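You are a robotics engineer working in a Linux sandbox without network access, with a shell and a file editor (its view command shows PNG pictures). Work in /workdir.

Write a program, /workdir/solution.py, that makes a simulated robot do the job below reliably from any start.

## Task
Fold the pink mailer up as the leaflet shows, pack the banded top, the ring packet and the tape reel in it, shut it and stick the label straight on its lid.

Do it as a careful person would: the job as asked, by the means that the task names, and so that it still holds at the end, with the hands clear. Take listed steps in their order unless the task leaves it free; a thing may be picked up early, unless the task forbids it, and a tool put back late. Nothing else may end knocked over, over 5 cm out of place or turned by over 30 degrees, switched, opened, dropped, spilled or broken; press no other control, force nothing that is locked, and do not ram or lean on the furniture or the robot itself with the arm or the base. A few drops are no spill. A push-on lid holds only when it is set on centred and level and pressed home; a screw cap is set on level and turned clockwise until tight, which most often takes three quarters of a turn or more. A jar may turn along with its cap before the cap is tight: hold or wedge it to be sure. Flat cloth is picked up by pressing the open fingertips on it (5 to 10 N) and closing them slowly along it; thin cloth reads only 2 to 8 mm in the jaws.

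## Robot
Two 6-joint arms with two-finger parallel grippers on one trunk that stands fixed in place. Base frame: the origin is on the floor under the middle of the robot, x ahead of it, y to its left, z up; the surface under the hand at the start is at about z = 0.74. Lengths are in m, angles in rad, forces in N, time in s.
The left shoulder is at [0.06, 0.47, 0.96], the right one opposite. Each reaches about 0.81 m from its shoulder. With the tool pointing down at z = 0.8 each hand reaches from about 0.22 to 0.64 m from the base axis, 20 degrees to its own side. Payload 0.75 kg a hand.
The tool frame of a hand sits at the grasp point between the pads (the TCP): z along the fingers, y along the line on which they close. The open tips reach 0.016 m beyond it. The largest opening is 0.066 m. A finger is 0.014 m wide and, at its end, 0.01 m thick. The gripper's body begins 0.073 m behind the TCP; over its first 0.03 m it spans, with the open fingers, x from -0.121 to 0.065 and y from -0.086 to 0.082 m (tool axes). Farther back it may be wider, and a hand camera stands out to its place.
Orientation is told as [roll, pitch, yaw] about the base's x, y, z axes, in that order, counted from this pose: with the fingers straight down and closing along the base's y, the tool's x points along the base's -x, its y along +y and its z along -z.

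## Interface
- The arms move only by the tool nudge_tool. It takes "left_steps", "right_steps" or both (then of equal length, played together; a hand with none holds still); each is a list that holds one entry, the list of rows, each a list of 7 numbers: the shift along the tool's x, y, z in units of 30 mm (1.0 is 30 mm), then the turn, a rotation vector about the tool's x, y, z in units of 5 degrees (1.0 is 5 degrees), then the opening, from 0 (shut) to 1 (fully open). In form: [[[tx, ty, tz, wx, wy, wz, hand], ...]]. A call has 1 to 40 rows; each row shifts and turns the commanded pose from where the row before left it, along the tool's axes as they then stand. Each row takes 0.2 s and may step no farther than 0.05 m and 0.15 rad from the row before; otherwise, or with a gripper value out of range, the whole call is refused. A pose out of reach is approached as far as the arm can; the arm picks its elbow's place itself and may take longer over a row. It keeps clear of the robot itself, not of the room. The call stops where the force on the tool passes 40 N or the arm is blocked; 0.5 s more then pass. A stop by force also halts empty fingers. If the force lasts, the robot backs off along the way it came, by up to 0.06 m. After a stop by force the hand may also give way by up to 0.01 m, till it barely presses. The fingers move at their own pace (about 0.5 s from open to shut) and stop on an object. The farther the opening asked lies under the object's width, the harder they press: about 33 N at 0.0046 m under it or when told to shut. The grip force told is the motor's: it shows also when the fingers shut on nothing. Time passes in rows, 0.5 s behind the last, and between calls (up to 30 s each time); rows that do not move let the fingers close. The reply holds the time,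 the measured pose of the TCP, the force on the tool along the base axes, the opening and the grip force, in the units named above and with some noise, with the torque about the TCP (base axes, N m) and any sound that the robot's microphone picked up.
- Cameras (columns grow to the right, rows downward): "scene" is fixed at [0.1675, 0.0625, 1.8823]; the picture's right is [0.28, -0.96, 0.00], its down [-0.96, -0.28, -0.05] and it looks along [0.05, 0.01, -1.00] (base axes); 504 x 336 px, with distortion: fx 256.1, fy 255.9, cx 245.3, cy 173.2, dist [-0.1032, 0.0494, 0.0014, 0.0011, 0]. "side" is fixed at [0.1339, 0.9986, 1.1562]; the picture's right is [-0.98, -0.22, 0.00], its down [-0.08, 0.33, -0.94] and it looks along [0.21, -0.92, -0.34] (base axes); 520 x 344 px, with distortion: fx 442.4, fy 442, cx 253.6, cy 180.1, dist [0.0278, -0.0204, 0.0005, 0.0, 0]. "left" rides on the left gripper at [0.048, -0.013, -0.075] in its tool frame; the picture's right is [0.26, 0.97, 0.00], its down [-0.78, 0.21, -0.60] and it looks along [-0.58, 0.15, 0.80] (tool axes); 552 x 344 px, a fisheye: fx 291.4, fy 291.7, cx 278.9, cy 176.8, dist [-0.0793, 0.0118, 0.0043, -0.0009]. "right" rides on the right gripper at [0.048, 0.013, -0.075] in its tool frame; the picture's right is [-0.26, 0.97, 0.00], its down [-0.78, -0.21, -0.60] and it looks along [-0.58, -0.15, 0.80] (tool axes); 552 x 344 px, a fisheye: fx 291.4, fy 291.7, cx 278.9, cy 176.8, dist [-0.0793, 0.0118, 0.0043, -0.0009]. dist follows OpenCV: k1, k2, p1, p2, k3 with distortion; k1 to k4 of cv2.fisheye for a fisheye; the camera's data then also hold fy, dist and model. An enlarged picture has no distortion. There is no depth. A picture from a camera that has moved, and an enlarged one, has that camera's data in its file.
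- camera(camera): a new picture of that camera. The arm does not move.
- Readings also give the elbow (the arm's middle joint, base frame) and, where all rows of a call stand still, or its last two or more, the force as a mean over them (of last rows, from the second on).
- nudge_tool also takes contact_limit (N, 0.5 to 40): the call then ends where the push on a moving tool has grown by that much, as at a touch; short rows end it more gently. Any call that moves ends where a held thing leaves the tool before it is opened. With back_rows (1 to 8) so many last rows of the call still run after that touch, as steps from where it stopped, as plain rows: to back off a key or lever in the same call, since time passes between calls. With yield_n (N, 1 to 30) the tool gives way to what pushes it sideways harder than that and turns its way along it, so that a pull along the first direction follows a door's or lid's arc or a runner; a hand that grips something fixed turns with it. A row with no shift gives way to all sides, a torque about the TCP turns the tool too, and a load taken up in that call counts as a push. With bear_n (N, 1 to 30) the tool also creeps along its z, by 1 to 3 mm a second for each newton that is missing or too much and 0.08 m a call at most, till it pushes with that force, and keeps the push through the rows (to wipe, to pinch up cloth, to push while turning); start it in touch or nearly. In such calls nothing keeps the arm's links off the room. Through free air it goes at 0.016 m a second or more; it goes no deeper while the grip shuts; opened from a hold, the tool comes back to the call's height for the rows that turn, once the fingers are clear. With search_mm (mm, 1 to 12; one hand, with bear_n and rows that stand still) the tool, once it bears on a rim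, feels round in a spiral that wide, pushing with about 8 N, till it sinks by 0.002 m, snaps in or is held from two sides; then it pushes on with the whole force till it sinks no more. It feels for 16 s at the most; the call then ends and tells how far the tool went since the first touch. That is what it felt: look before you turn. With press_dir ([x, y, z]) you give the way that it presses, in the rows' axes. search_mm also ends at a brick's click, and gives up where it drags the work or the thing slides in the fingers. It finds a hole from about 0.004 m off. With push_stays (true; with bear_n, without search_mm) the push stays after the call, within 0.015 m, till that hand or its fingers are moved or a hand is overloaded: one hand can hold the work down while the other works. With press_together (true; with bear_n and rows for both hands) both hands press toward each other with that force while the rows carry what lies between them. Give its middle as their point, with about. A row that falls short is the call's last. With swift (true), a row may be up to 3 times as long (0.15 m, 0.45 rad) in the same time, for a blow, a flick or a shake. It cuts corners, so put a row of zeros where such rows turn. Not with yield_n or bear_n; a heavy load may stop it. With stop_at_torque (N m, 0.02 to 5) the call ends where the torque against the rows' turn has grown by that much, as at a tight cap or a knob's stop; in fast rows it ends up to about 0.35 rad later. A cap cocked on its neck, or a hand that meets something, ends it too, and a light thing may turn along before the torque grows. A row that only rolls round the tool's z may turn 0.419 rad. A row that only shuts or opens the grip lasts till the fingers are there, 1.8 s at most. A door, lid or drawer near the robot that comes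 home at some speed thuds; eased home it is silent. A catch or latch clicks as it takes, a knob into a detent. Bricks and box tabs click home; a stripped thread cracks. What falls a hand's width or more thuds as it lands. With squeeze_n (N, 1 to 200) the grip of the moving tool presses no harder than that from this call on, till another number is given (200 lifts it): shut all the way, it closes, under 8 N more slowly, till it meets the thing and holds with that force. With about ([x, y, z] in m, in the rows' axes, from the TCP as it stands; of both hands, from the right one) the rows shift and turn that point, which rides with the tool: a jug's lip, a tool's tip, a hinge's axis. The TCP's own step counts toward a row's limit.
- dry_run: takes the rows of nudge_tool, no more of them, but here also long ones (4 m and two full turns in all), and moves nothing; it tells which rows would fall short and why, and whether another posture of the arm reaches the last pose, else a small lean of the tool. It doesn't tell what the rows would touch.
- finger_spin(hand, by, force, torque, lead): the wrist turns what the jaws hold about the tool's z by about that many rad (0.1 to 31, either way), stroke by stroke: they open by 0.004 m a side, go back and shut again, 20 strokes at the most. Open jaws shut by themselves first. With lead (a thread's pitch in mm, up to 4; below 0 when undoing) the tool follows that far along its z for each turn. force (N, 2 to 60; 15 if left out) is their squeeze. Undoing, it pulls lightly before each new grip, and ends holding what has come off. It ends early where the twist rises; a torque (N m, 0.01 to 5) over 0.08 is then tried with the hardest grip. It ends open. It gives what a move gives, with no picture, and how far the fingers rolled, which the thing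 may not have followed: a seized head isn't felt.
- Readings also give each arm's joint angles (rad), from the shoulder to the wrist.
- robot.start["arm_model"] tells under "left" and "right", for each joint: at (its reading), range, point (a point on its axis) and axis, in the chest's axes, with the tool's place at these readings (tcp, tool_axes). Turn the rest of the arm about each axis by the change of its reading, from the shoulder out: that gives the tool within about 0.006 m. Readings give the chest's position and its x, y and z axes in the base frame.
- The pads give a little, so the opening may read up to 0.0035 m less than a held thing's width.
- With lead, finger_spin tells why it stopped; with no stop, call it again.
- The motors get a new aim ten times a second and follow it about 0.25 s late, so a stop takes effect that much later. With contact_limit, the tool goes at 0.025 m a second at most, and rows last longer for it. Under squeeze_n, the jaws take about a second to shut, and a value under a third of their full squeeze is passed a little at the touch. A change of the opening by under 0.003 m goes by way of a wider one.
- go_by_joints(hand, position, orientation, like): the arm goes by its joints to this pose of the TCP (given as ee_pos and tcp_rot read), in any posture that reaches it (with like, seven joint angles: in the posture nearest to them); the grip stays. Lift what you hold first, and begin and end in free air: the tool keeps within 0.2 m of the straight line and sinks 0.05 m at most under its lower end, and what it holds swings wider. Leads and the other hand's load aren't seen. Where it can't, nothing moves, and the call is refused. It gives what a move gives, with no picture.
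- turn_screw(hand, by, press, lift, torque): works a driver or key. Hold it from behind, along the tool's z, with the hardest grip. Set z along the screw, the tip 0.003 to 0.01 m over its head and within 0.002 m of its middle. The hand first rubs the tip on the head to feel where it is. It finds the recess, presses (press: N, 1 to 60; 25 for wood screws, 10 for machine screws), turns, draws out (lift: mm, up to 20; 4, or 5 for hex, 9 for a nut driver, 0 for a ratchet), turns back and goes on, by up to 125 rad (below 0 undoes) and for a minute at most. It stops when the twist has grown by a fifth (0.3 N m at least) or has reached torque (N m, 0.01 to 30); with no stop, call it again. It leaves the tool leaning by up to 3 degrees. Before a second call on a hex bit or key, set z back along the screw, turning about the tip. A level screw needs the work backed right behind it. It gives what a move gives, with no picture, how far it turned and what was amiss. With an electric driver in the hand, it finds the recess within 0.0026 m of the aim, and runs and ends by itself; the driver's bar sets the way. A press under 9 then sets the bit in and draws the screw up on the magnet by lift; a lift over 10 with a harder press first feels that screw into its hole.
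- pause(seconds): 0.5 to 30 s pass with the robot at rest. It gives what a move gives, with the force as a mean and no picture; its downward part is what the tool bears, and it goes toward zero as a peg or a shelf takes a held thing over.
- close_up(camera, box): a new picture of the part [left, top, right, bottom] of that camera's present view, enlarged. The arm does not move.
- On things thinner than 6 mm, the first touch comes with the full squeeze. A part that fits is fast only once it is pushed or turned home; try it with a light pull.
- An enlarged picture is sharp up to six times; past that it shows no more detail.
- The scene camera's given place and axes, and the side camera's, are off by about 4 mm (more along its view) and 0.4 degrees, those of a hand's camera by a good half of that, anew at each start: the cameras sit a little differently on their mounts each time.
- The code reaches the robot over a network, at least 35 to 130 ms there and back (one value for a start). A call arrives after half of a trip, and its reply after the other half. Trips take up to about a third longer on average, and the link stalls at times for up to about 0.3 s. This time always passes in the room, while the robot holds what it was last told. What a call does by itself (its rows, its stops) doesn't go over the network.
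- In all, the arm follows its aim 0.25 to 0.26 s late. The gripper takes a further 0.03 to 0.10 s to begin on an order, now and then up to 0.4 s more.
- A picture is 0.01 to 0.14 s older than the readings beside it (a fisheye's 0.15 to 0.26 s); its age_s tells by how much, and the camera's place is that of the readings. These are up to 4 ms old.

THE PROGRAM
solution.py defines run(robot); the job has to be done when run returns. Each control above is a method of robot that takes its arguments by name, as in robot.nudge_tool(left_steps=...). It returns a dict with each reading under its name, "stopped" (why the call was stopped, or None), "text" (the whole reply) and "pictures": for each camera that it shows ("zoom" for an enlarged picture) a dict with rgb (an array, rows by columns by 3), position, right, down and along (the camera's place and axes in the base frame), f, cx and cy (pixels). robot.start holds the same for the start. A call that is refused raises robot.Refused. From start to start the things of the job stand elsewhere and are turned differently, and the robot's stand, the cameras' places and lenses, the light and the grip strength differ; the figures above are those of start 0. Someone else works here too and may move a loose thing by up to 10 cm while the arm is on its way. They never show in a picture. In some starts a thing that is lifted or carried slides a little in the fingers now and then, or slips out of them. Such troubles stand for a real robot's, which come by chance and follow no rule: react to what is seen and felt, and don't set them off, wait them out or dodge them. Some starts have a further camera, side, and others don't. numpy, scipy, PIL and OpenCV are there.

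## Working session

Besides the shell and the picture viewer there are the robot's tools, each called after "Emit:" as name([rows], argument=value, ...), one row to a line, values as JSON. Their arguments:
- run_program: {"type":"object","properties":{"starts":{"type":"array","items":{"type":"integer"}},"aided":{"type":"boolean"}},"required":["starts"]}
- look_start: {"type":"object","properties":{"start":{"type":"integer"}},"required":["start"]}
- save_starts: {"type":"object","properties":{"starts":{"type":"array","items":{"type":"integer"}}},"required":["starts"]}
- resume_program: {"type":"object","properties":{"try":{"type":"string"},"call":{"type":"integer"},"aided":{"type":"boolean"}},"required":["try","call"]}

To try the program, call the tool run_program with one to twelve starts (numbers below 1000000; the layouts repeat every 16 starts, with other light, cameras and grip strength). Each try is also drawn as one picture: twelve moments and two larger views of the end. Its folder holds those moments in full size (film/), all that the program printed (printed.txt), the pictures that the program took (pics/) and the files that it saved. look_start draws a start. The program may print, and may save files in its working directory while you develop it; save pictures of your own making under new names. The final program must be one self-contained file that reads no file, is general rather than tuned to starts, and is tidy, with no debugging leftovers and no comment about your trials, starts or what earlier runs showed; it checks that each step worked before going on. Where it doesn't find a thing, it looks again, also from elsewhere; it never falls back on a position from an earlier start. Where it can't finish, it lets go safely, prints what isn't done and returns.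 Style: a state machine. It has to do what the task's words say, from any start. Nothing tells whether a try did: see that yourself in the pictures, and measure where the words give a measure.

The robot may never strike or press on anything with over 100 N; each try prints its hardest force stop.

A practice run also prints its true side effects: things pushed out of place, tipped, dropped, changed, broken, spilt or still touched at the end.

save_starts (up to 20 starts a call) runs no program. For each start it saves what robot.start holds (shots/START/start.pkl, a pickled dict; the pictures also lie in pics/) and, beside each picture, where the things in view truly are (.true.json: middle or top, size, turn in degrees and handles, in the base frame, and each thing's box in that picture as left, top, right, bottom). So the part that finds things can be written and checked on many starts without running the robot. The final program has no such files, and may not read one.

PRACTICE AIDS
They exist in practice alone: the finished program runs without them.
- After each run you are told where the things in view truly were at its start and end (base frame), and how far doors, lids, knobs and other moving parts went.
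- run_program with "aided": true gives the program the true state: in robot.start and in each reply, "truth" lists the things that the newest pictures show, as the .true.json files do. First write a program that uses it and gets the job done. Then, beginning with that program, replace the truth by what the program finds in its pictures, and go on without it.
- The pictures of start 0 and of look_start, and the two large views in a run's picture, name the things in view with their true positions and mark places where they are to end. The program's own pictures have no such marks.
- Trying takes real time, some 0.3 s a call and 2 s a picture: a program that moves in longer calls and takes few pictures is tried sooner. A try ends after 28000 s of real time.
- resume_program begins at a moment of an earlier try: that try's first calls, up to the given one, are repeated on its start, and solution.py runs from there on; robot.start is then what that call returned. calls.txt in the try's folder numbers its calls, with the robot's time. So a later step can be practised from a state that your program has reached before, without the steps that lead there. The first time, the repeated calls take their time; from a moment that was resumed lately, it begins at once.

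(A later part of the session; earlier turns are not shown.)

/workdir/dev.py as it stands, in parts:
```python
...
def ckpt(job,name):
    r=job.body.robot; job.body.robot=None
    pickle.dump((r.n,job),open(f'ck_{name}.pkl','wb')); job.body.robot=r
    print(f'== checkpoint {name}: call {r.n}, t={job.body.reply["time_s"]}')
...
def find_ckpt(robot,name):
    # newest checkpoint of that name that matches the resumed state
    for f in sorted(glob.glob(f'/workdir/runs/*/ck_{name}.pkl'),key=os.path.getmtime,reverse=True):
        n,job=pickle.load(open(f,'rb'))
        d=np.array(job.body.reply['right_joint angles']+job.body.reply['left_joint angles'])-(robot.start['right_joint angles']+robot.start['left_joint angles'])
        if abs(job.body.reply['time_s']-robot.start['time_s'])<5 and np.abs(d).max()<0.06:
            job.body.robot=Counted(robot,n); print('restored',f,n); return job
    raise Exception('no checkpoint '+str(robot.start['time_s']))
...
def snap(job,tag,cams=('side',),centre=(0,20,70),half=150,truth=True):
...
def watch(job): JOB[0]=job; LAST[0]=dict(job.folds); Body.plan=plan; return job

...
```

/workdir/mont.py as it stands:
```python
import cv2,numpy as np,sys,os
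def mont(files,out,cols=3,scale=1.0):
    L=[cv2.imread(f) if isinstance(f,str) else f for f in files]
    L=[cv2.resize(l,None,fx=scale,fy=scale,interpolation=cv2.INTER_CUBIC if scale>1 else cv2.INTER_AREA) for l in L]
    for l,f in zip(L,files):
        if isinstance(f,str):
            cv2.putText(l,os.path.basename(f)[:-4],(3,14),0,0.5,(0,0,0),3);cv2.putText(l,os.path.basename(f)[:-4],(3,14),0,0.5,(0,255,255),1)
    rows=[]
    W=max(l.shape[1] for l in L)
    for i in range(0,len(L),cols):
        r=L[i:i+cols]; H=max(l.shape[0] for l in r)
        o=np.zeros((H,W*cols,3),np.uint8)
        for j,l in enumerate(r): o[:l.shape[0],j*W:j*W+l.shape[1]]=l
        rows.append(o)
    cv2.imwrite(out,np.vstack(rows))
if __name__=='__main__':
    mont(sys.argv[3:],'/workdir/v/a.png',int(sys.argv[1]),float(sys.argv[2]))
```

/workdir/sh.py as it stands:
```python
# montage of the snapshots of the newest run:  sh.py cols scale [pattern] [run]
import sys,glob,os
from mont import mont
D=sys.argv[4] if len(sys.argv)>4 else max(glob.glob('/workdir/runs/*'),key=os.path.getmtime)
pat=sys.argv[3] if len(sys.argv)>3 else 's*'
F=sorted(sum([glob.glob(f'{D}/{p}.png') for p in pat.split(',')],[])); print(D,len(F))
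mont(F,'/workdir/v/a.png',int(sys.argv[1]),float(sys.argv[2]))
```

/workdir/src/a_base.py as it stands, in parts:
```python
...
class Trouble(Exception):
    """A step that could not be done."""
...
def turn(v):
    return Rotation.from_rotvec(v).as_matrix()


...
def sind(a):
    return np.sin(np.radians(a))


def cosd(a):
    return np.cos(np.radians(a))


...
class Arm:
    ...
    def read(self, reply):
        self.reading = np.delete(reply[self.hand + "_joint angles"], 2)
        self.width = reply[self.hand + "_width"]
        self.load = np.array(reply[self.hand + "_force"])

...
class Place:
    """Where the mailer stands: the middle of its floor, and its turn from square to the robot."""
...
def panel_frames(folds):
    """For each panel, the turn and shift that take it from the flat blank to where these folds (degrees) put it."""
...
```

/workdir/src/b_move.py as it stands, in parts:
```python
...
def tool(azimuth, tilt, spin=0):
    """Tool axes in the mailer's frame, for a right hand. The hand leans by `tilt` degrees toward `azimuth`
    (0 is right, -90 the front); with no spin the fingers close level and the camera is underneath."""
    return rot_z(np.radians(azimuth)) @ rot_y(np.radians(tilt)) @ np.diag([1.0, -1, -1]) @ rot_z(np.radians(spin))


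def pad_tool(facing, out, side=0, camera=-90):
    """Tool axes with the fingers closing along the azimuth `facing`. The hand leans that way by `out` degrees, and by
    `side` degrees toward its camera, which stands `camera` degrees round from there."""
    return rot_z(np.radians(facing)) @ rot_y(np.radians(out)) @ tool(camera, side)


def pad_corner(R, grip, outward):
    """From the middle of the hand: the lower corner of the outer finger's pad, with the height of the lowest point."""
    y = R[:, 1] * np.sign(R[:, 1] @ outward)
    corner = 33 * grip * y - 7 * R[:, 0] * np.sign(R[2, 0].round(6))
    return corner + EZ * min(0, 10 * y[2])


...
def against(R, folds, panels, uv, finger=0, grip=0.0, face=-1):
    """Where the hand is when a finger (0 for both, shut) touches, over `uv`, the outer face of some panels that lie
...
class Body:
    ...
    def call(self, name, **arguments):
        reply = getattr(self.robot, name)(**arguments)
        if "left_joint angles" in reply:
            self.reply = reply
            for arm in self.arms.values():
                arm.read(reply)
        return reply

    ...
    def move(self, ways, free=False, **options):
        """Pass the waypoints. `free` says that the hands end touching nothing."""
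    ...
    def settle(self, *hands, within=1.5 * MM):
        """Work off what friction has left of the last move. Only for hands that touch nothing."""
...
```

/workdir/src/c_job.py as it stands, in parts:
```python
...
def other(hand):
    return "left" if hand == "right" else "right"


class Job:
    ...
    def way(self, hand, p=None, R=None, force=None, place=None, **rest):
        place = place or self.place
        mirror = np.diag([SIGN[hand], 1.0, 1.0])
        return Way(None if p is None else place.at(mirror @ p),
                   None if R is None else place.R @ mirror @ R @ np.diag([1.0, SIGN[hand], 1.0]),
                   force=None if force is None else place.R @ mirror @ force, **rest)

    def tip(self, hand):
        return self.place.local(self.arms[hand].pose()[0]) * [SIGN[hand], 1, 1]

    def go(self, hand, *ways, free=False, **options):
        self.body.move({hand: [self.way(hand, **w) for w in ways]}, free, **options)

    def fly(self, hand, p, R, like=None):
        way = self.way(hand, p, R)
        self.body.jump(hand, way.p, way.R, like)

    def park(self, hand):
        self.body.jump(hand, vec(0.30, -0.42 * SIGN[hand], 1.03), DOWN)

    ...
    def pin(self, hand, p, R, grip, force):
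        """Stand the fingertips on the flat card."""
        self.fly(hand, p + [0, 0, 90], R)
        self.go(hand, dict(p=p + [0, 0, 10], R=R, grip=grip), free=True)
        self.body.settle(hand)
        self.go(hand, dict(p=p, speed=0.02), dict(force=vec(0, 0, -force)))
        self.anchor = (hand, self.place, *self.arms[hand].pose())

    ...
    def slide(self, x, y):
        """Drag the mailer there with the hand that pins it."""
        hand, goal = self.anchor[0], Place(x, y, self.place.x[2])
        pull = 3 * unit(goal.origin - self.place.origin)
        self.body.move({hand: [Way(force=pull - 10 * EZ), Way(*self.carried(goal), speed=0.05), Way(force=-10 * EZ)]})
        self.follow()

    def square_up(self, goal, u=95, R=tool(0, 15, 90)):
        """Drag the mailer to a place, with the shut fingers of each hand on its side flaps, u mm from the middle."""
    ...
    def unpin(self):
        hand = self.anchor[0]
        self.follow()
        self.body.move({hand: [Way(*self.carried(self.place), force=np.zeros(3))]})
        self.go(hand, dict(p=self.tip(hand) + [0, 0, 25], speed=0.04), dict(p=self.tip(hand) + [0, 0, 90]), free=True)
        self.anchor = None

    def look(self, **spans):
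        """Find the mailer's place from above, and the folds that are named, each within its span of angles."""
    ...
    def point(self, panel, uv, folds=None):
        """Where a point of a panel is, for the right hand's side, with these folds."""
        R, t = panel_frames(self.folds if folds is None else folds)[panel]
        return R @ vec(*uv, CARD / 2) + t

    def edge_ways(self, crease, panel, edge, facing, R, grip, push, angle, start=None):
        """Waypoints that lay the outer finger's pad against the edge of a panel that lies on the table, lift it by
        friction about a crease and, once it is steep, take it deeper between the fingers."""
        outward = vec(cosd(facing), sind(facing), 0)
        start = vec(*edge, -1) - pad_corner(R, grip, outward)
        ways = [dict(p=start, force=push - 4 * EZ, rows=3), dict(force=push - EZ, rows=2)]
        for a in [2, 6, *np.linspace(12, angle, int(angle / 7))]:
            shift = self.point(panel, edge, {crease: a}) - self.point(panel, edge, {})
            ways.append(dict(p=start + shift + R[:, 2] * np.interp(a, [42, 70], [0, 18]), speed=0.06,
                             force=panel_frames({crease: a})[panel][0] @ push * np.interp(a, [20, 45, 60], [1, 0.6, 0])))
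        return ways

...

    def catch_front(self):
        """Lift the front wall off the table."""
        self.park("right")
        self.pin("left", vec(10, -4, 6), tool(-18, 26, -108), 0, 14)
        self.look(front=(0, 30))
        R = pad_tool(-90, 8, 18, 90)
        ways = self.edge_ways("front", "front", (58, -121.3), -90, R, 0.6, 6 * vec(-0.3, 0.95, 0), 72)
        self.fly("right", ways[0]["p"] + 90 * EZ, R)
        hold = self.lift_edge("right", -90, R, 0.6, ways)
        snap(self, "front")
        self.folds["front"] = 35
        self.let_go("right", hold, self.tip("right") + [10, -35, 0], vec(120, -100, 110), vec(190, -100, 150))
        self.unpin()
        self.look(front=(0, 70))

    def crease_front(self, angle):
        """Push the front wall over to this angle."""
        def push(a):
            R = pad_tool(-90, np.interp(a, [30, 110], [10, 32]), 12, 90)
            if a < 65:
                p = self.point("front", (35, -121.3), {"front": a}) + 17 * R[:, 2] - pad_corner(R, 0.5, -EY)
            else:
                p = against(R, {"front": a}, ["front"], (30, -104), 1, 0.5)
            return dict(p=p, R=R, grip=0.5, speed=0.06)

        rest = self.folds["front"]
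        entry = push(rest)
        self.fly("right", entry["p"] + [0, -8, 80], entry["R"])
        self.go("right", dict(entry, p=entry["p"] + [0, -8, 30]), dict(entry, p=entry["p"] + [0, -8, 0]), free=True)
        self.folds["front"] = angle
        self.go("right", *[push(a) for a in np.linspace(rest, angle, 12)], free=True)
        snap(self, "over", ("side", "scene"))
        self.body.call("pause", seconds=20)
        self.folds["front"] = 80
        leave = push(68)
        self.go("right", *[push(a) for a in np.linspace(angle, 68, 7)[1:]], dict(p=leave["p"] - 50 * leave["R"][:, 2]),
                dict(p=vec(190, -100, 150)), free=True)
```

Emit:
resume_program(try="021_start5", call=52, aided=true)

```text
start 5: the program ran to its end; ended at 209 s after 152 calls; force stops 0; side effects: order box back is still touched; picture: runs/040_start5/film.png
truly, at the start (base frame, m): pink mailer middle [0.334, 0.048, 0.741], turned -101.0 degrees; banded top middle [0.447, 0.372, 0.757], turned -83.0 degrees; pink mailer inside top [0.338, 0.047, 0.743], turned -101.0 degrees; ring packet middle [0.372, 0.389, 0.757], turned -95.0 degrees; tape reel middle [0.304, 0.341, 0.757], turned -87.0 degrees; label middle [0.325, -0.325, 0.815], turned -90.0 degrees; small green board middle [0.378, 0.369, 0.744], turned -87.0 degrees; pink mailer left inner wall middle [0.373, 0.243, 0.741], turned to 0.0 degrees (shut 90.0, open 0.0); pink mailer left wall top middle [0.365, 0.205, 0.741], turned to 0.0 degrees (shut 90.0, open 0.0); pink mailer right outer wall middle [0.31, -0.07, 0.741], turned to -0.0 degrees (shut 90.0, open 0.0); pink mailer right front ear middle [0.232, -0.035, 0.741], turned to -0.0 degrees (shut 90.0, open 0.0); pink mailer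 right wall top middle [0.302, -0.109, 0.741], turned to 0.0 degrees (shut 90.0, open 0.0); pink mailer front wall middle [0.25, 0.065, 0.741], turned to -0.0 degrees (shut 90.0, open 0.0); pink mailer left outer wall middle [0.357, 0.166, 0.741], turned to -0.0 degrees (shut 90.0, open 0.0); pink mailer right back ear middle [0.396, -0.068, 0.741], turned to 0.0 degrees (shut 90.0, open 0.0); pink mailer right inner wall middle [0.295, -0.147, 0.741], turned to 0.0 degrees (shut 90.0, open 0.0)
truly, at the end (base frame, m): pink mailer middle [0.304, 0.023, 0.742], turned -91.0 degrees; banded top middle [0.447, 0.372, 0.757], turned -83.0 degrees; pink mailer inside top [0.308, 0.023, 0.743], turned -91.0 degrees; ring packet middle [0.372, 0.389, 0.757], turned -95.0 degrees; tape reel middle [0.304, 0.341, 0.757], turned -87.0 degrees; label middle [0.325, -0.325, 0.815], turned -90.0 degrees; pink mailer back wall middle [0.39, 0.021, 0.741], turned to -0.0 degrees (shut 90.0, open 0.0); pink mailer lid middle [0.474, 0.019, 0.741], turned to 0.0 degrees (shut 90.0, open 0.0); pink mailer left back ear middle [0.39, 0.122, 0.742], turned to 0.1 degrees (shut 90.0, open 0.0); pink mailer right back ear middle [0.386, -0.081, 0.742], turned to 0.7 degrees (shut 90.0, open 0.0); pink mailer left lid wing middle [0.475, 0.118, 0.742], turned to 0.2 degrees (shut 90.0, open 0.0); pink mailer right lid wing middle [0.47, -0.08, 0.742], turned to 0.6 degrees (shut 90.0, open 0.0); pink mailer left outer wall middle [0.307, 0.143, 0.742], turned to 0.0 degrees (shut 90.0, open 0.0); pink mailer right outer wall middle [0.301, -0.097, 0.742], turned to 0.0 degrees (shut 90.0, open 0.0); pink mailer right wall top middle [0.3, -0.137, 0.742], turned to 0.1 degrees (shut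 90.0, open 0.0); pink mailer tuck flap middle [0.554, 0.017, 0.742], turned to 0.1 degrees (shut 90.0, open 0.0)
truly, parts that move: pink mailer left inner wall turns from 90 (shut) to 0 (open) degrees: 0 at the start, 0 to 0 on the way, 0 at the end; pink mailer left wall top turns from 90 (shut) to 0 (open) degrees: 0 at the start, 0 to 0.1 on the way, 0.1 at the end; pink mailer right outer wall turns from 90 (shut) to 0 (open) degrees: -0 at the start, -0 to -0 on the way, 0 at the end; pink mailer right front ear turns from 90 (shut) to 0 (open) degrees: -0 at the start, -0 to -0 on the way, 0 at the end; pink mailer right wall top turns from 90 (shut) to 0 (open) degrees: 0 at the start, 0 to 0.1 on the way, 0.1 at the end; pink mailer front wall turns from 90 (shut) to 0 (open) degrees: -0 at the start, -0 to 0.1 on the way, 0.1 at the end; pink mailer left outer wall turns from 90 (shut) to 0 (open) degrees: -0 at the start, -0 to -0 on the way, 0 at the end; pink mailer right back ear turns from 90 (shut) to 0 (open) degrees: 0 at the start, 0 to 6.9 on the way, 0.7 at the end
restored /workdir/runs/021_start5/ck_square.pkl 52
  look [ 2.3  0.1 -0.7] 311 {}
    0.5  (-28.8 5.8) {'back': 0.0, 'lid': 0.0, 'right wing': 0.1, 'tuck': 0.0} [ 7. -9.  2.]
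    1.5  (-29.7 5.9) {'back': 0.0, 'lid': 0.0, 'right wing': 0.1, 'tuck': 0.0} [ 3. -3. -2.]
    2.5  (-30.2 6.3) {'back': 0.0, 'lid': 0.0, 'right wing': 0.1, 'tuck': 0.0} [ 0. -2. -3.]
    3.5  (-30.2 6.3) {'back': 0.0, 'lid': 0.0, 'right wing': 0.1, 'tuck': 0.0} [-1.  2. -3.]
    5  (-30.2 6.9) {'back': 0.0, 'lid': 0.0, 'right wing': 0.1, 'tuck': 0.0} [-2.  1. -5.]
    7  (-30.5 6.8) {'back': 0.0, 'lid': 0.0, 'right wing': 0.1, 'tuck': 0.0} [-3.  3. -4.]
    10  (-28.7 11.5) {'back': 0.0, 'lid': 0.0, 'right wing': 0.1, 'tuck': 0.0} [-7.  6. -6.]
right lid wing (3.8 -1.0) (-1.4 0.0) up 0.7
    0.5  (-0.4 2.3) {'back': 0.9, 'lid': 0.1, 'right wing': 0.1, 'tuck': 0.0} [10. -4.  1.]
    1.5  (-0.6 3.6) {'back': 1.1, 'lid': 0.4, 'right wing': 0.1, 'tuck': 0.0} [-1.  9. -4.]
    2.5  (-0.4 3.7) {'back': 1.2, 'lid': 0.4, 'right wing': 0.1, 'tuck': 0.0} [-5. 14. -4.]
    3.5  (-0.2 4.9) {'back': 1.2, 'lid': 0.5, 'right wing': 0.1, 'tuck': 0.0} [-3. 10. -5.]
    5  (-0.2 4.9) {'back': 1.3, 'lid': 0.5, 'right wing': 0.1, 'tuck': 0.0} [-2. 10. -6.]
    7  (-15.4 6.4) {'back': -0.0, 'lid': 0.3, 'right wing': 0.1, 'tuck': 0.0} [-6.  7. -6.]
    10  (-27.8 9.3) {'back': -0.0, 'lid': 0.3, 'right wing': 0.1, 'tuck': 0.0} [-7.  7. -6.]
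right lid wing (9.4 -0.4) (-0.6 -0.0) up 0.7
  look [ 0.9 -0.4  0.1] 289 {}
right lid wing (5.7 0.1) (-1.3 -0.4) (-8.9 11.1) up 0.7
right lid wing (7.1 -0.8) (-0.4 0.1) (-7.3 9.2) up 0.7
right lid wing (3.9 -0.2) (-0.2 -0.4) (-0.6 5.9) up 2.7
right lid wing (5.2 -0.3) (-0.7 -0.4) (-3.3 8.4) up 0.7
  look [-0.4 -1.8  0.3] 282 {}
right back ear (6.6 0.2) (-0.5 -0.5) (-10.2 8.0) up 0.7
right back ear (4.4 -0.1) (-0.8 0.3) (-0.3 4.2) up 2.7
right back ear (8.2 0.1) (-0.2 0.1) (-0.8 6.2) up 2.7
right back ear (4.7 0.2) (-0.8 -0.2) (-0.2 3.7) up 1.7
```

```bash
cd /workdir; cut -c1-140 runs/037_start5/printed.txt | head -70; echo; cut -c1-140 runs/035_start5/printed.txt | head -50; ls runs/037_start5 | head -20
```

```text
restored /workdir/runs/021_start5/ck_square.pkl 52
  square [105.3   0.    1.1]
  look [-5.6  3.7 -0.7] 278 {}
  square [ 5.6 -3.7  0.7]
  look [ 0.5 -1.   0.2] 342 {}
== checkpoint test: call 64, t=90.0
o6 s0 P4 [ 0.8 -5.9 0. ] [-1.2 -2.1 1.4] [0. 0.8 5.8] FW 3.9
o6 s0 P4 [ 0.6 -6.2 0. ] [-0.8 -3.9 0.6] [1.8 2.1 6.3] FW 4.8
o6 s0 P7 [-0.1 -4.6 0.7] [-0.2 1.9 0.5] [-0.  2.3 4.6] FW 3.8
o6 s0 P7 [ 2. -6.2 0.5] [1. 2.8 1. ] [1.1 3.2 7.1] FW 5.3
o8 s18 P4 [ 0.9 -5.2 -0.5] [ 0.2 -3.7 -0.2] [ 3.5 13.1 10.8] FW 0.9
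o8 s18 P4 [ 0.5 -3.  0. ] [-0.3 -2.3 0.1] [0.4 3.2 4.6] FW 4.4
o8 s18 P7 [-0. -3.8 -0.5] [ 0.5 3.4 -0. ] [0.4 4. 6.5] FW 5.7
o8 s18 P7 [-1.9 -4.9 -0.7] [ 0.2 4.4 -0.4] [-0.1 3.9 5.7] FW 4.4
o4 s18 P4 [ 1.7 -3.7 -0.8] [ 0.7 -3.5 -0.4] [ 4.8 13.8 10.2] FW 1.0
o4 s18 P4 [ 0.4 -4.9 -0.4] [1.8 4.1 0.3] [ 3.8 14.7 9.3] FW 1.1
o4 s18 P7 [-1.3 -3.1 0.3] [ 1.1 4.9 -0.1] [ 9.3 26.7 11.2] FW 1.1
o4 s18 P7 [ 1.4 -6.2 -0.3] [4.3 5.5 0.1] [10.4 25.6 10.8] FW 1.0
o4 s0 P4 [-1.1 -5.5 0.8] [-1.5 -4.2 0.8] [3. 6. 6.4] FW 4.6
o4 s0 P4 [ 1.6 -3.7 0.9] [ 0.2 -0.9 0.5] [ 5.1 18.1 12.6] FW 1.1
o4 s0 P7 [ 0. -4.9 -0. ] [1.7 6.5 1.6] [1.6 7.5 9. ] FW 7.2
o4 s0 P7 [ 2.5 -4.7 -0.2] [3.6 7.1 1.2] [3.3 7.4 5. ] FW 3.1

restored /workdir/runs/021_start5/ck_square.pkl 52
  look [ 2.   0.7 -0.8] 309 {}
corner 2 ['1.7 (tip [-6  0 19])', '2.7 (tip [-5 -1 20])']
corner 4 ['2.7 (tip [-8 -2 20])', '2.7 (tip [-7 -2 20])']
corner 6 ['0.7 (tip [-8 -2 22])', '1.7 (tip [-11  -3  20])']
corner 9 ['0.7 (tip [-16  -5  24])', '0.7 (tip [-18  -6  22])']
pad flat 2 ['0.7 (tip [-4 -1 19])', '11.7 (tip [-1  1 19])']
pad flat 4 ['11.7 (tip [-2  0 19])', '8.7 (tip [-2  2 16])']
pad flat 6 ['11.7 (tip [-2 -1 19])', '11.7 (tip [-3  2 21])']
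  [154] STOP stopped in row 7 (left hand): the force on the tool passed its limit at 40 N (the readings are from after the stop); the comman
Traceback (most recent call last):
  File "solution.py", line 30, in run
    b.move({h:ways,l:[Way(force=hold-0.5*w.force*[1,1,0]) for w in ways]})
    ~~~~~~^^^^^^^^^^^^^^^^^^^^^^^^^^^^^^^^^^^^^^^^^^^^^^^^^^^^^^^^^^^^^^^^
  File "/workdir/src/b_move.py", line 116, in move
    raise Trouble("a move was stopped: %s" % reply["stopped"])
job.Trouble: a move was stopped: stopped in row 7 (left hand): the force on the tool passed its limit at 40 N (the readings are from after t
calls.txt
ck_test.pkl
film
film.png
log.txt
pics
printed.txt
solution.py
```

```bash
cd /workdir; python - <<'E'
s=open('src/c_job.py').read()
a=s.index('    def edge_ways(')
s=s[:a]+'''    def braced(self, hand, hold, *ways):
        """Pass waypoints while the other hand, which pins the card with the force `hold`, braces it against the push."""
        ways = [self.way(hand, **w) for w in ways]
        self.body.move({hand: ways, other(hand): [Way(force=hold - 0.4 * w.force * [1, 1, 0]) for w in ways]})

    def raise_edge(self, hand, crease, panel, edge, facing, R, push, angle, grip=0.8):
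        """Lay the outer finger's pad against the edge of a panel that lies on the table, lift it by friction about a
        crease and, once it is steep, take it deeper between the fingers. The other hand pins the card."""
        outward, hold = vec(cosd(facing), sind(facing), 0), self.arms[other(hand)].force
        start, push = vec(*edge, -1) - pad_corner(R, grip, outward), -push * outward

        def raised(a):
            shift = self.point(panel, edge, {crease: a}) - self.point(panel, edge, {})
            return dict(p=start + shift + R[:, 2] * np.interp(a, [42, 62], [0, 18]), speed=0.06,
                        force=panel_frames({crease: a})[panel][0] @ push * np.interp(a, [20, 40, 55], [1, 0.6, 0]))

        self.fly(hand, start + 90 * EZ, R)
        for _ in range(4):
            self.go(hand, dict(p=start + 6 * outward + 10 * EZ, R=R, grip=grip), free=True)
            self.body.settle(hand)
            self.go(hand, dict(p=start + 6 * outward, speed=0.02), dict(force=-4 * EZ))
            self.braced(hand, hold, dict(p=start - 2 * outward, force=1.2 * push - 4 * EZ, rows=3),
                        dict(force=1.2 * push - 2 * EZ, rows=3))
            touch = self.tip(hand) @ outward
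            self.braced(hand, hold, dict(p=start + 2.5 * EZ, force=push, rows=2), raised(10))
            print("  edge", round(touch - start @ outward, 1), round(self.tip(hand) @ outward - touch, 1))
            if touch - start @ outward > -8 and self.tip(hand) @ outward - touch > -4.5:
                self.braced(hand, hold, *[raised(a) for a in np.linspace(16, angle, int(angle / 7))])
                return True
            self.braced(hand, hold, dict(p=start + 8 * outward + 25 * EZ, force=0 * EZ))
        return False

    # -- the back and front walls

    def pin_flap(self):
        self.pin("left", vec(205, 0, 3.5), tool(0, 8, 180), 0.8, 14)

    def pinch_flap(self, hand, angle):
        """Raise the end of a side flap to this angle and take it between the fingers."""
        self.park(hand)
        self.pin(other(hand), vec(0, -15, 6), tool(0, 33), 0, 14)
        self.look()
        if not self.raise_edge(hand, "right top", "right inner", (232.8, -22), 0, pad_tool(0, 8), 6, angle):
            return False
        self.folds[hand + " top"] = angle
        p = self.point("right inner", (213, -22), {"right top": angle})
        self.go(hand, dict(p=p, R=pad_tool(0, 90 - angle), grip=0.12, rows=5), dict(grip=0, rows=2))
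        snap(self, "pinch", ("side", hand))
        return True

    def fork(self, a):
        """The right hand's pose with the lid between its open fingers, when the back wall stands at this angle."""
        R, grip = tool(0, 60, np.interp(a, [10, 146], [80, -35])), np.interp(a, [100, 150], [1, 0.5])
        p = against(R, {"back": a}, ["lid"], (60, np.interp(a, [30, 100], [171, 151])), -1, grip)
        return dict(p=np.maximum(p, [-np.inf, -np.inf, 41]), R=R, grip=grip)

    def enter_fork(self, a):
        entry = self.fork(a)
        self.fly("right", vec(200, 100, 200), entry["R"], vec(0.5, 0.8, 1.6, -1.6, -0.9, 2.2))
        self.go("right", dict(entry, p=entry["p"] + [95, 0, 30]), dict(entry, p=entry["p"] + [90, 0, 0]),
                dict(entry, speed=0.05), free=True)

    def swing_fork(self, start, end):
        self.folds["back"] = end
        self.go("right", *[self.fork(a) for a in np.linspace(start, end, int(abs(end - start) / 9) + 2)[1:]], free=True)

    def leave_fork(self, a):
        leave = self.fork(a)
        self.go("right", dict(p=leave["p"] - 110 * leave["R"][:, 2]), free=True)

    def lift_back(self):
        """Tip the blank up by its left flap, get a finger under the lid, and break the back wall's crease."""
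        if not self.pinch_flap("left", 62):
            raise Trouble("flap")
        self.unpin()
        p, R = self.tip("left"), pad_tool(0, 28)
        pitch, pivot = turn(np.radians(9) * EX), vec(0, -121, 0)
        self.go("left", dict(p=pitch @ (p - pivot) + pivot + 2 * EZ, R=pitch @ R, speed=0.04))
        snap(self, "pitched", ("side", "scene"))
        self.enter_fork(0)
        snap(self, "forked", ("side", "scene"))
        self.go("left", dict(p=p + 15 * EZ, R=R, speed=0.04), dict(grip=0.6), dict(p=p + 15 * EZ - 70 * R[:, 2]))
        self.folds["left top"] = 25
        self.pin("left", vec(0, -18, 6), tool(0, 33), 0, 14)
        snap(self, "pinned", ("side", "scene"))
        self.swing_fork(10, 64)
        snap(self, "64", ("side", "scene"))
        self.swing_fork(64, 15)
        self.leave_fork(15)
        self.folds["back"] = 25
        self.slide(0.355, self.place.x[1])
        self.unpin()
        self.look(back=(0, 45), left_top=(0, 50))

    def crease_back(self, angle):
        """Fold the back wall over to this angle."""
        rest = self.folds["back"]
        self.enter_fork(rest - 10)
        self.swing_fork(rest - 10, angle)
        snap(self, "over", ("side", "scene"))
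        self.body.call("pause", seconds=20)
        self.swing_fork(angle, 68)
        self.folds["back"] = 80
        self.leave_fork(68)

'''+s[s.index('    def catch_front('):]
open('src/c_job.py','w').write(s)
E
cat > solution.py <<'E'
import sys; sys.path.insert(0,'/workdir')
from dev import *
def run(robot):
    job=watch(find_ckpt(robot,'square'))
    job.lift_back()
    snap(job,'lifted',('side','scene'))
    job.pin_flap(); job.look(back=(0,45))
    job.crease_back(156)
    job.unpin(); job.park('left'); job.park('right')
    job.look(back=(60,100),left_top=(0,50))
    snap(job,'end',('side','scene'))
    ckpt(job,'back')
E
```

```text
(no output)
```

Emit:
resume_program(try="021_start5", call=52, aided=true)

```text
start 5: the program ran to its end; ended at 201 s after 72 calls; force stops 0; side effects: none; picture: runs/041_start5/film.png
truly, at the start (base frame, m): pink mailer middle [0.334, 0.048, 0.741], turned -101.0 degrees; banded top middle [0.447, 0.372, 0.757], turned -83.0 degrees; pink mailer inside top [0.338, 0.047, 0.743], turned -101.0 degrees; ring packet middle [0.372, 0.389, 0.757], turned -95.0 degrees; tape reel middle [0.304, 0.341, 0.757], turned -87.0 degrees; label middle [0.325, -0.325, 0.815], turned -90.0 degrees; small green board middle [0.378, 0.369, 0.744], turned -87.0 degrees; pink mailer left inner wall middle [0.373, 0.243, 0.741], turned to 0.0 degrees (shut 90.0, open 0.0); pink mailer left wall top middle [0.365, 0.205, 0.741], turned to 0.0 degrees (shut 90.0, open 0.0); pink mailer right outer wall middle [0.31, -0.07, 0.741], turned to -0.0 degrees (shut 90.0, open 0.0); pink mailer right front ear middle [0.232, -0.035, 0.741], turned to -0.0 degrees (shut 90.0, open 0.0); pink mailer right wall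 top middle [0.302, -0.109, 0.741], turned to 0.0 degrees (shut 90.0, open 0.0); pink mailer front wall middle [0.25, 0.065, 0.741], turned to -0.0 degrees (shut 90.0, open 0.0); pink mailer left outer wall middle [0.357, 0.166, 0.741], turned to -0.0 degrees (shut 90.0, open 0.0); pink mailer right back ear middle [0.396, -0.068, 0.741], turned to 0.0 degrees (shut 90.0, open 0.0); pink mailer right inner wall middle [0.295, -0.147, 0.741], turned to 0.0 degrees (shut 90.0, open 0.0)
truly, at the end (base frame, m): pink mailer middle [0.32, 0.024, 0.742], turned -94.0 degrees; banded top middle [0.447, 0.372, 0.757], turned -83.0 degrees; pink mailer inside top [0.324, 0.023, 0.743], turned -94.0 degrees; ring packet middle [0.372, 0.389, 0.757], turned -95.0 degrees; tape reel middle [0.304, 0.341, 0.757], turned -87.0 degrees; label middle [0.325, -0.325, 0.815], turned -90.0 degrees; label feeder middle [0.365, -0.325, 0.777], turned -90.0 degrees; small green board middle [0.378, 0.369, 0.744], turned -87.0 degrees; pink mailer left inner wall middle [0.333, 0.221, 0.749], turned to 11.9 degrees (shut 90.0, open 0.0); pink mailer left lid wing middle [0.39, 0.118, 0.86], turned to 0.4 degrees (shut 90.0, open 0.0); pink mailer right inner wall middle [0.306, -0.175, 0.743], turned to 0.7 degrees (shut 90.0, open 0.0); pink mailer left wall top middle [0.331, 0.183, 0.742], turned to -0.2 degrees (shut 90.0, open 0.0); pink mailer right lid wing middle [0.377, -0.079, 0.86], turned to -0.4 degrees (shut 90.0, open 0.0); skirt on a hanger middle [0.548, -0.725, 1.092], turned -178.0 degrees; pink mailer right wall top middle [0.309, -0.136, 0.742], turned to 0.7 degrees (shut 90.0, open 0.0); pink mailer left outer wall middle [0.328, 0.143, 0.742], turned to -0.0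 degrees (shut 90.0, open 0.0)
truly, parts that move: pink mailer left inner wall turns from 90 (shut) to 0 (open) degrees: 0 at the start, 0 to 50.9 on the way, 11.9 at the end; pink mailer left wall top turns from 90 (shut) to 0 (open) degrees: 0 at the start, -4 to 13.8 on the way, -0.2 at the end; pink mailer right outer wall turns from 90 (shut) to 0 (open) degrees: -0 at the start, -0.5 to 0.5 on the way, 0.2 at the end; pink mailer right front ear turns from 90 (shut) to 0 (open) degrees: -0 at the start, -0 to 1.4 on the way, 1 at the end; pink mailer right wall top turns from 90 (shut) to 0 (open) degrees: 0 at the start, 0 to 0.7 on the way, 0.7 at the end; pink mailer front wall turns from 90 (shut) to 0 (open) degrees: -0 at the start, -0 to 2.3 on the way, 1.1 at the end; pink mailer left outer wall turns from 90 (shut) to 0 (open) degrees: -0 at the start, -0.9 to 9.8 on the way, -0 at the end; pink mailer right back ear turns from 90 (shut) to 0 (open) degrees: 0 at the start, -11.4 to 0.1 on the way, -1 at the end
restored /workdir/runs/021_start5/ck_square.pkl 52
  look [ 2.6  2.3 -0.9] 301 {}
  edge 5.7 -9.3
  edge 4.1 -1.6
[77] 01 pinch: L[-184 -20 51] e[-1 2 -1] F[-2 1 3] w2 R[ 0 -17 6] e[-3 1 0] F[ 3 -1 18] w0  LIW=44 LOW=8 LWT=10 | box [-7 -6  1] yaw 1.0 tilt 0
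  [78] near: l:fing-left inner=6
  [79] near: l:fing-left inner=6
[82] 02 pitched: L[-180 -30 68] e[1 0 0] F[ 4 5 -4] w2 R[ 0 -16 95] e[-1 1 -1] F[-2 1 -6] w0  FW=1 LIW=43 LOW=7 LWT=9 RFE=1 | box [-3 -9 19] yaw 0.8 tilt 9
[86] 03 forked: L[-181 -31 68] e[ 1 -1 0] F[ 1 3 -3] w2 R[ 48 169 37] e[ 4 4 -4] F[ 5 -6 4] w66  BW=2 LIW=42 LOW=10 LWT=9 RLW=6 | box [-5 -6 18] yaw 1.8 tilt 9
[92] 04 pinned: L[ 1 -16 5] e[ 1 2 -1] F[-7 -5 20] w0 R[ 42 165 38] e[-1 0 -3] F[ 3 -3 3] w66  BW=10 FW=1 LFE=1 LOW=1 L=3 RFE=1 RLW=23 | box [-5 -7  1] yaw 1.8 tilt 0
  [93] near: r:fing-right wing=-1 r:fing-lid=4
[95] 05 64: L[ 1 -17 5] e[ 1 1 -1] F[-8 -4 20] w0 R[ 56 84 115] e[ 5 9 -1] F[-4 8 -6] w66  BW=57 FW=1 LFE=1 LOW=1 L=6 RFE=1 RLW=16 | box [-5 -7  1] yaw 1.8 tilt 0
  [96] near: r:fing-right wing=-1 r:fing-lid=4
  [97] near: r:fing-right wing=0
  look [0.2 0.  2.2] 197 {'back': '-0.3+-0.3', 'left top': '16.8+-4.0'}
[103] 06 lifted: L[ 2 -16 93] e[ 1 0 -2] F[-1 0 -5] w0 R[137 124 107] e[ 3 -2 -1] F[-3 5 -5] w66  BW=20 FW=1 LFE=1 RFE=1 RLW=11 | box [-6 -3 19] yaw 0.2 tilt 20
  [108] near: l:fing-left inner=5
  look [-1.6  0.6  0.3] 308 {'back': '21.9+-0.7'}
  [111] near: r:fing-right wing=-1 l:fing-left inner=5
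  [112] near: r:fing-right wing=-1 l:fing-left inner=5
[114] 07 over: L[-204 2 3] e[ 1 -1 0] F[-1 0 26] w53 R[ 64 -46 51] e[-1 10 10] F[-2 4 6] w32  BW=140 LIW=4 LOW=-1 LWT=-3 L=4 RBE=-6 RFE=1 RLW=-8 RWT=1 | box [ -5 -16   2] yaw -2.1 tilt 0
  [116] near: r:fing-right wing=-1 r:fing-lid=4 l:fing-left inner=5 r:rail-right wing=6
  [117] near: r:fing-right wing=-1 l:fing-left inner=5
  [118] near: l:fing-left inner=5
  look [-10.1  -0.5  -2.7] 328 {'back': '83.5+-0.1', 'left top': '9.2+-2.3'}
[124] 08 end:   LIW=12 RIW=1 RWT=1 | box [-6 -6  2] yaw 0.5 tilt 0
== checkpoint back: call 124, t=200.0
```

```bash
cd /workdir; python sh.py 4 0.62 's*side'
```

```text
/workdir/runs/041_start5 8
```

View /workdir/v/a.png

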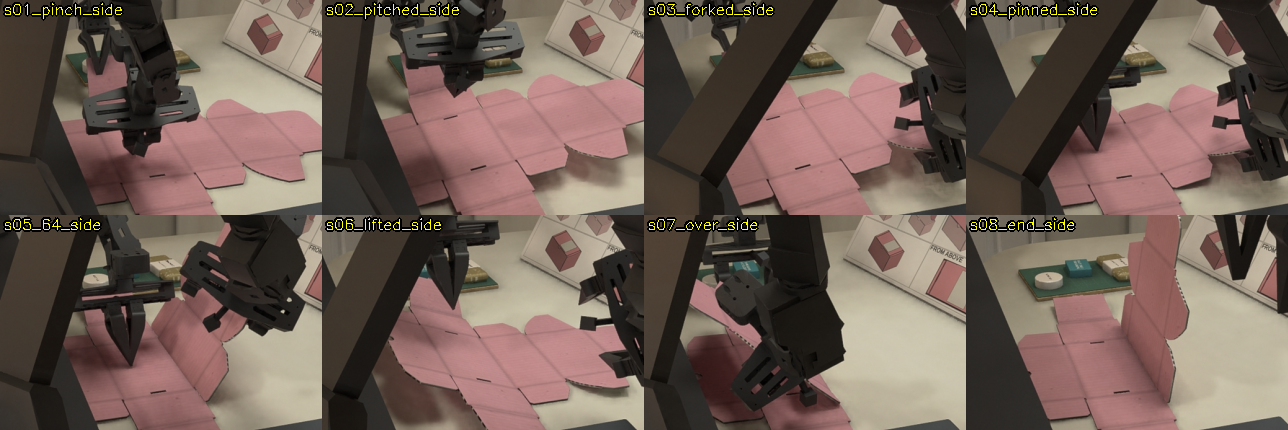

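```bash
cd /workdir; python - <<'E'
s=open('src/c_job.py').read()
a=s.index('    def catch_front(')
s=s[:a]+'''    def lift_front(self):
        """Lift the front wall off the table and break its crease."""
        self.park("right")
        self.pin("left", vec(30, 0, 6), tool(-18, 26, -108), 0, 14)
        self.look(front=(0, 30))
        hold = self.arms["left"].force
        if not self.raise_edge("right", "front", "front", (55, -121.3), -90, pad_tool(-90, 7, 0, 90), 7, 64):
            raise Trouble("front")
        snap(self, "front")
        self.folds["front"] = 30
        p = self.tip("right")
        self.braced("right", hold, dict(p=p + [0, -30, -8], force=0 * EZ), dict(p=p + [0, -40, 50], force=0 * EZ),
                    dict(p=vec(150, -100, 150), force=0 * EZ))
        self.unpin()
        self.look(front=(0, 70))

'''+s[s.index('    def crease_front('):]
s=s.replace('''        self.pin("left", vec(0, -18, 6), tool(0, 33), 0, 14)
        snap(self, "pinned", ("side", "scene"))
        self.swing_fork(10, 64)
        snap(self, "64", ("side", "scene"))
        self.swing_fork(64, 15)
        self.leave_fork(15)
        self.folds["back"] = 25
''','''        self.pin("left", vec(0, -28, 6), tool(0, 33), 0, 14)
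        self.swing_fork(10, 78)
        snap(self, "78", ("side", "scene"))
        self.swing_fork(78, 20)
        self.leave_fork(20)
        self.folds["back"] = 30
''')
open('src/c_job.py','w').write(s)
E
cat > solution.py <<'E'
import sys; sys.path.insert(0,'/workdir')
from dev import *
def run(robot):
    job=watch(find_ckpt(robot,'back'))
    job.look(back=(40,100),left_top=(0,50))
    job.square_up(Place(0.415,job.place.x[1],0),200,tool(0,8,180))
    job.lift_front()
    snap(job,'lifted',('side','scene'))
    job.pin_flap(); job.look(front=(0,70))
    job.crease_front(156)
    job.unpin(); job.park('left'); job.park('right')
    job.look(back=(60,100),front=(50,100))
    snap(job,'end',('side','scene'))
    ckpt(job,'walls')
E
```

```text
(no output)
```

Emit:
resume_program(try="041_start5", call=124, aided=true)

```text
start 5: the program crashed; ended at 262 s after 47 calls; force stops 0; side effects: order box is still touched; picture: runs/042_start5/film.png
truly, at the start (base frame, m): pink mailer middle [0.334, 0.048, 0.741], turned -101.0 degrees; banded top middle [0.447, 0.372, 0.757], turned -83.0 degrees; pink mailer inside top [0.338, 0.047, 0.743], turned -101.0 degrees; ring packet middle [0.372, 0.389, 0.757], turned -95.0 degrees; tape reel middle [0.304, 0.341, 0.757], turned -87.0 degrees; label middle [0.325, -0.325, 0.815], turned -90.0 degrees; small green board middle [0.378, 0.369, 0.744], turned -87.0 degrees; pink mailer left inner wall middle [0.373, 0.243, 0.741], turned to 0.0 degrees (shut 90.0, open 0.0); pink mailer left wall top middle [0.365, 0.205, 0.741], turned to 0.0 degrees (shut 90.0, open 0.0); pink mailer right outer wall middle [0.31, -0.07, 0.741], turned to -0.0 degrees (shut 90.0, open 0.0); pink mailer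 right front ear middle [0.232, -0.035, 0.741], turned to -0.0 degrees (shut 90.0, open 0.0); pink mailer right wall top middle [0.302, -0.109, 0.741], turned to 0.0 degrees (shut 90.0, open 0.0); pink mailer front wall middle [0.25, 0.065, 0.741], turned to -0.0 degrees (shut 90.0, open 0.0); pink mailer left outer wall middle [0.357, 0.166, 0.741], turned to -0.0 degrees (shut 90.0, open 0.0); pink mailer right back ear middle [0.396, -0.068, 0.741], turned to 0.0 degrees (shut 90.0, open 0.0); pink mailer right inner wall middle [0.295, -0.147, 0.741], turned to 0.0 degrees (shut 90.0, open 0.0)
truly, at the end (base frame, m): pink mailer middle [0.414, 0.026, 0.741], turned -87.0 degrees; banded top middle [0.447, 0.372, 0.757], turned -83.0 degrees; pink mailer inside top [0.418, 0.026, 0.743], turned -87.0 degrees; ring packet middle [0.372, 0.389, 0.757], turned -95.0 degrees; tape reel middle [0.304, 0.341, 0.757], turned -87.0 degrees; label middle [0.325, -0.325, 0.815], turned -90.0 degrees; pink mailer back wall middle [0.469, 0.029, 0.778], turned to 80.7 degrees (shut 90.0, open 0.0); pink mailer right front ear middle [0.336, -0.08, 0.742], turned to 0.9 degrees (shut 90.0, open 0.0); pink mailer front wall middle [0.329, 0.021, 0.741], turned to 0.0 degrees (shut 90.0, open 0.0); pink mailer left outer wall middle [0.407, 0.146, 0.741], turned to 0.0 degrees (shut 90.0, open 0.0); pink mailer left back ear middle [0.465, 0.131, 0.776], turned to -7.0 degrees (shut 90.0, open 0.0); pink mailer left front ear middle [0.324, 0.123, 0.742], turned to 1.1 degrees (shut 90.0, open 0.0); pink mailer left wall top middle [0.404, 0.186, 0.742], turned to 0.5 degrees (shut 90.0, open 0.0); pink mailer lid middle [0.482, 0.03, 0.86], turned to 0.7 degrees (shut 90.0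, open 0.0); pink mailer left lid wing middle [0.476, 0.129, 0.859], turned to 0.4 degrees (shut 90.0, open 0.0); pink mailer right outer wall middle [0.421, -0.094, 0.742], turned to 0.3 degrees (shut 90.0, open 0.0)
truly, parts that move: pink mailer left inner wall turns from 90 (shut) to 0 (open) degrees: 0 at the start, 0 to 50.2 on the way, 11.3 at the end; pink mailer left wall top turns from 90 (shut) to 0 (open) degrees: 0 at the start, -3.7 to 14.2 on the way, 0.5 at the end; pink mailer right outer wall turns from 90 (shut) to 0 (open) degrees: -0 at the start, -0.6 to 0.6 on the way, 0.3 at the end; pink mailer right front ear turns from 90 (shut) to 0 (open) degrees: -0 at the start, -0 to 1.3 on the way, 0.9 at the end; pink mailer right wall top turns from 90 (shut) to 0 (open) degrees: 0 at the start, -0.2 to 0.1 on the way, -0.2 at the end; pink mailer front wall turns from 90 (shut) to 0 (open) degrees: -0 at the start, -0 to 2.6 on the way, 0 at the end; pink mailer left outer wall turns from 90 (shut) to 0 (open) degrees: -0 at the start, -1.5 to 9.6 on the way, 0 at the end; pink mailer right back ear turns from 90 (shut) to 0 (open) degrees: 0 at the start, -18.1 to 0.1 on the way, -7.1 at the end
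restored /workdir/runs/041_start5/ck_back.pkl 124
  look [ 9.2 -0.   1.7] 293 {'back': '86.1+-0.1', 'left top': '8.3+-2.4'}
  square [80.2  0.   2.8]
  look [-8.3  1.  -1. ] 268 {'back': '82.5+-0.1'}
  square [ 8.3 -1.   1. ]
  look [-1.5  0.8 -0.1] 263 {'back': '82.4+-0.1'}
  square [ 1.5 -0.8  0.1]
  [140] near: l:cam-left wing=5
  [143] near: l:cam-left wing=4
  look [ 2.2 -1.4 -0.6] 270 {'front': '-3.5+-2.6'}
  [146] near: l:brk-Rbrk=-16 l:rail-Rrail=-2
  [150] near: l:brk-Rbrk=-16 l:rail-Rrail=-2
  [151] near: l:brk-Rbrk=-16 l:rail-Rrail=-2
  [152] near: l:brk-Rbrk=-16 l:rail-Rrail=-2
  edge -3.7 -21.8
  [153] near: l:brk-Rbrk=-14 l:rail-Rrail=-2
  [154] near: l:brk-Rbrk=-15 l:rail-Rrail=-1 l:cam-left wing=6
  [156] near: l:brk-Rbrk=-17 l:rail-Rrail=-2
  [157] near: l:brk-Rbrk=-16 l:rail-Rrail=-2
  [158] near: l:brk-Rbrk=-16 l:rail-Rrail=-2
  edge -6.0 -18.0
  [159] near: l:brk-Rbrk=-14 l:rail-Rrail=-2
  [160] near: l:brk-Rbrk=-15 l:rail-Rrail=-0 l:cam-left wing=6
  [163] near: l:brk-Rbrk=-17 l:rail-Rrail=-1 l:cam-left wing=6
  [164] near: l:brk-Rbrk=-16 l:rail-Rrail=-2
  [165] near: l:brk-Rbrk=-16 l:rail-Rrail=-2
  edge -6.4 -18.8
  [166] near: l:brk-Rbrk=-14 l:rail-Rrail=-2
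  [167] near: l:brk-Rbrk=-15 l:rail-Rrail=-0
  [168] near: l:brk-Rbrk=-17 l:rail-Rrail=-1
  [169] near: l:brk-Rbrk=-16 l:rail-Rrail=-2
  [170] near: l:brk-Rbrk=-16 l:rail-Rrail=-2
  edge -7.7 -16.1
  [171] near: l:brk-Rbrk=-14 l:rail-Rrail=-2
Traceback (most recent call last):
  File "solution.py", line 7, in run
    job.lift_front()
    ~~~~~~~~~~~~~~^^
  File "/workdir/src/c_job.py", line 289, in lift_front
    raise Trouble("front")
job.Trouble: front
```

```bash
cd /workdir; python sh.py 4 0.62 's*'
```

```text
/workdir/runs/042_start5 0Traceback (most recent call last):
  File "/workdir/sh.py", line 7, in <module>
    mont(F,'/workdir/v/a.png',int(sys.argv[1]),float(sys.argv[2]))
    ~~~~^^^^^^^^^^^^^^^^^^^^^^^^^^^^^^^^^^^^^^^^^^^^^^^^^^^^^^^^^^
  File "/workdir/mont.py", line 9, in mont
    W=max(l.shape[1] for l in L)
ValueError: max() iterable argument is empty
```

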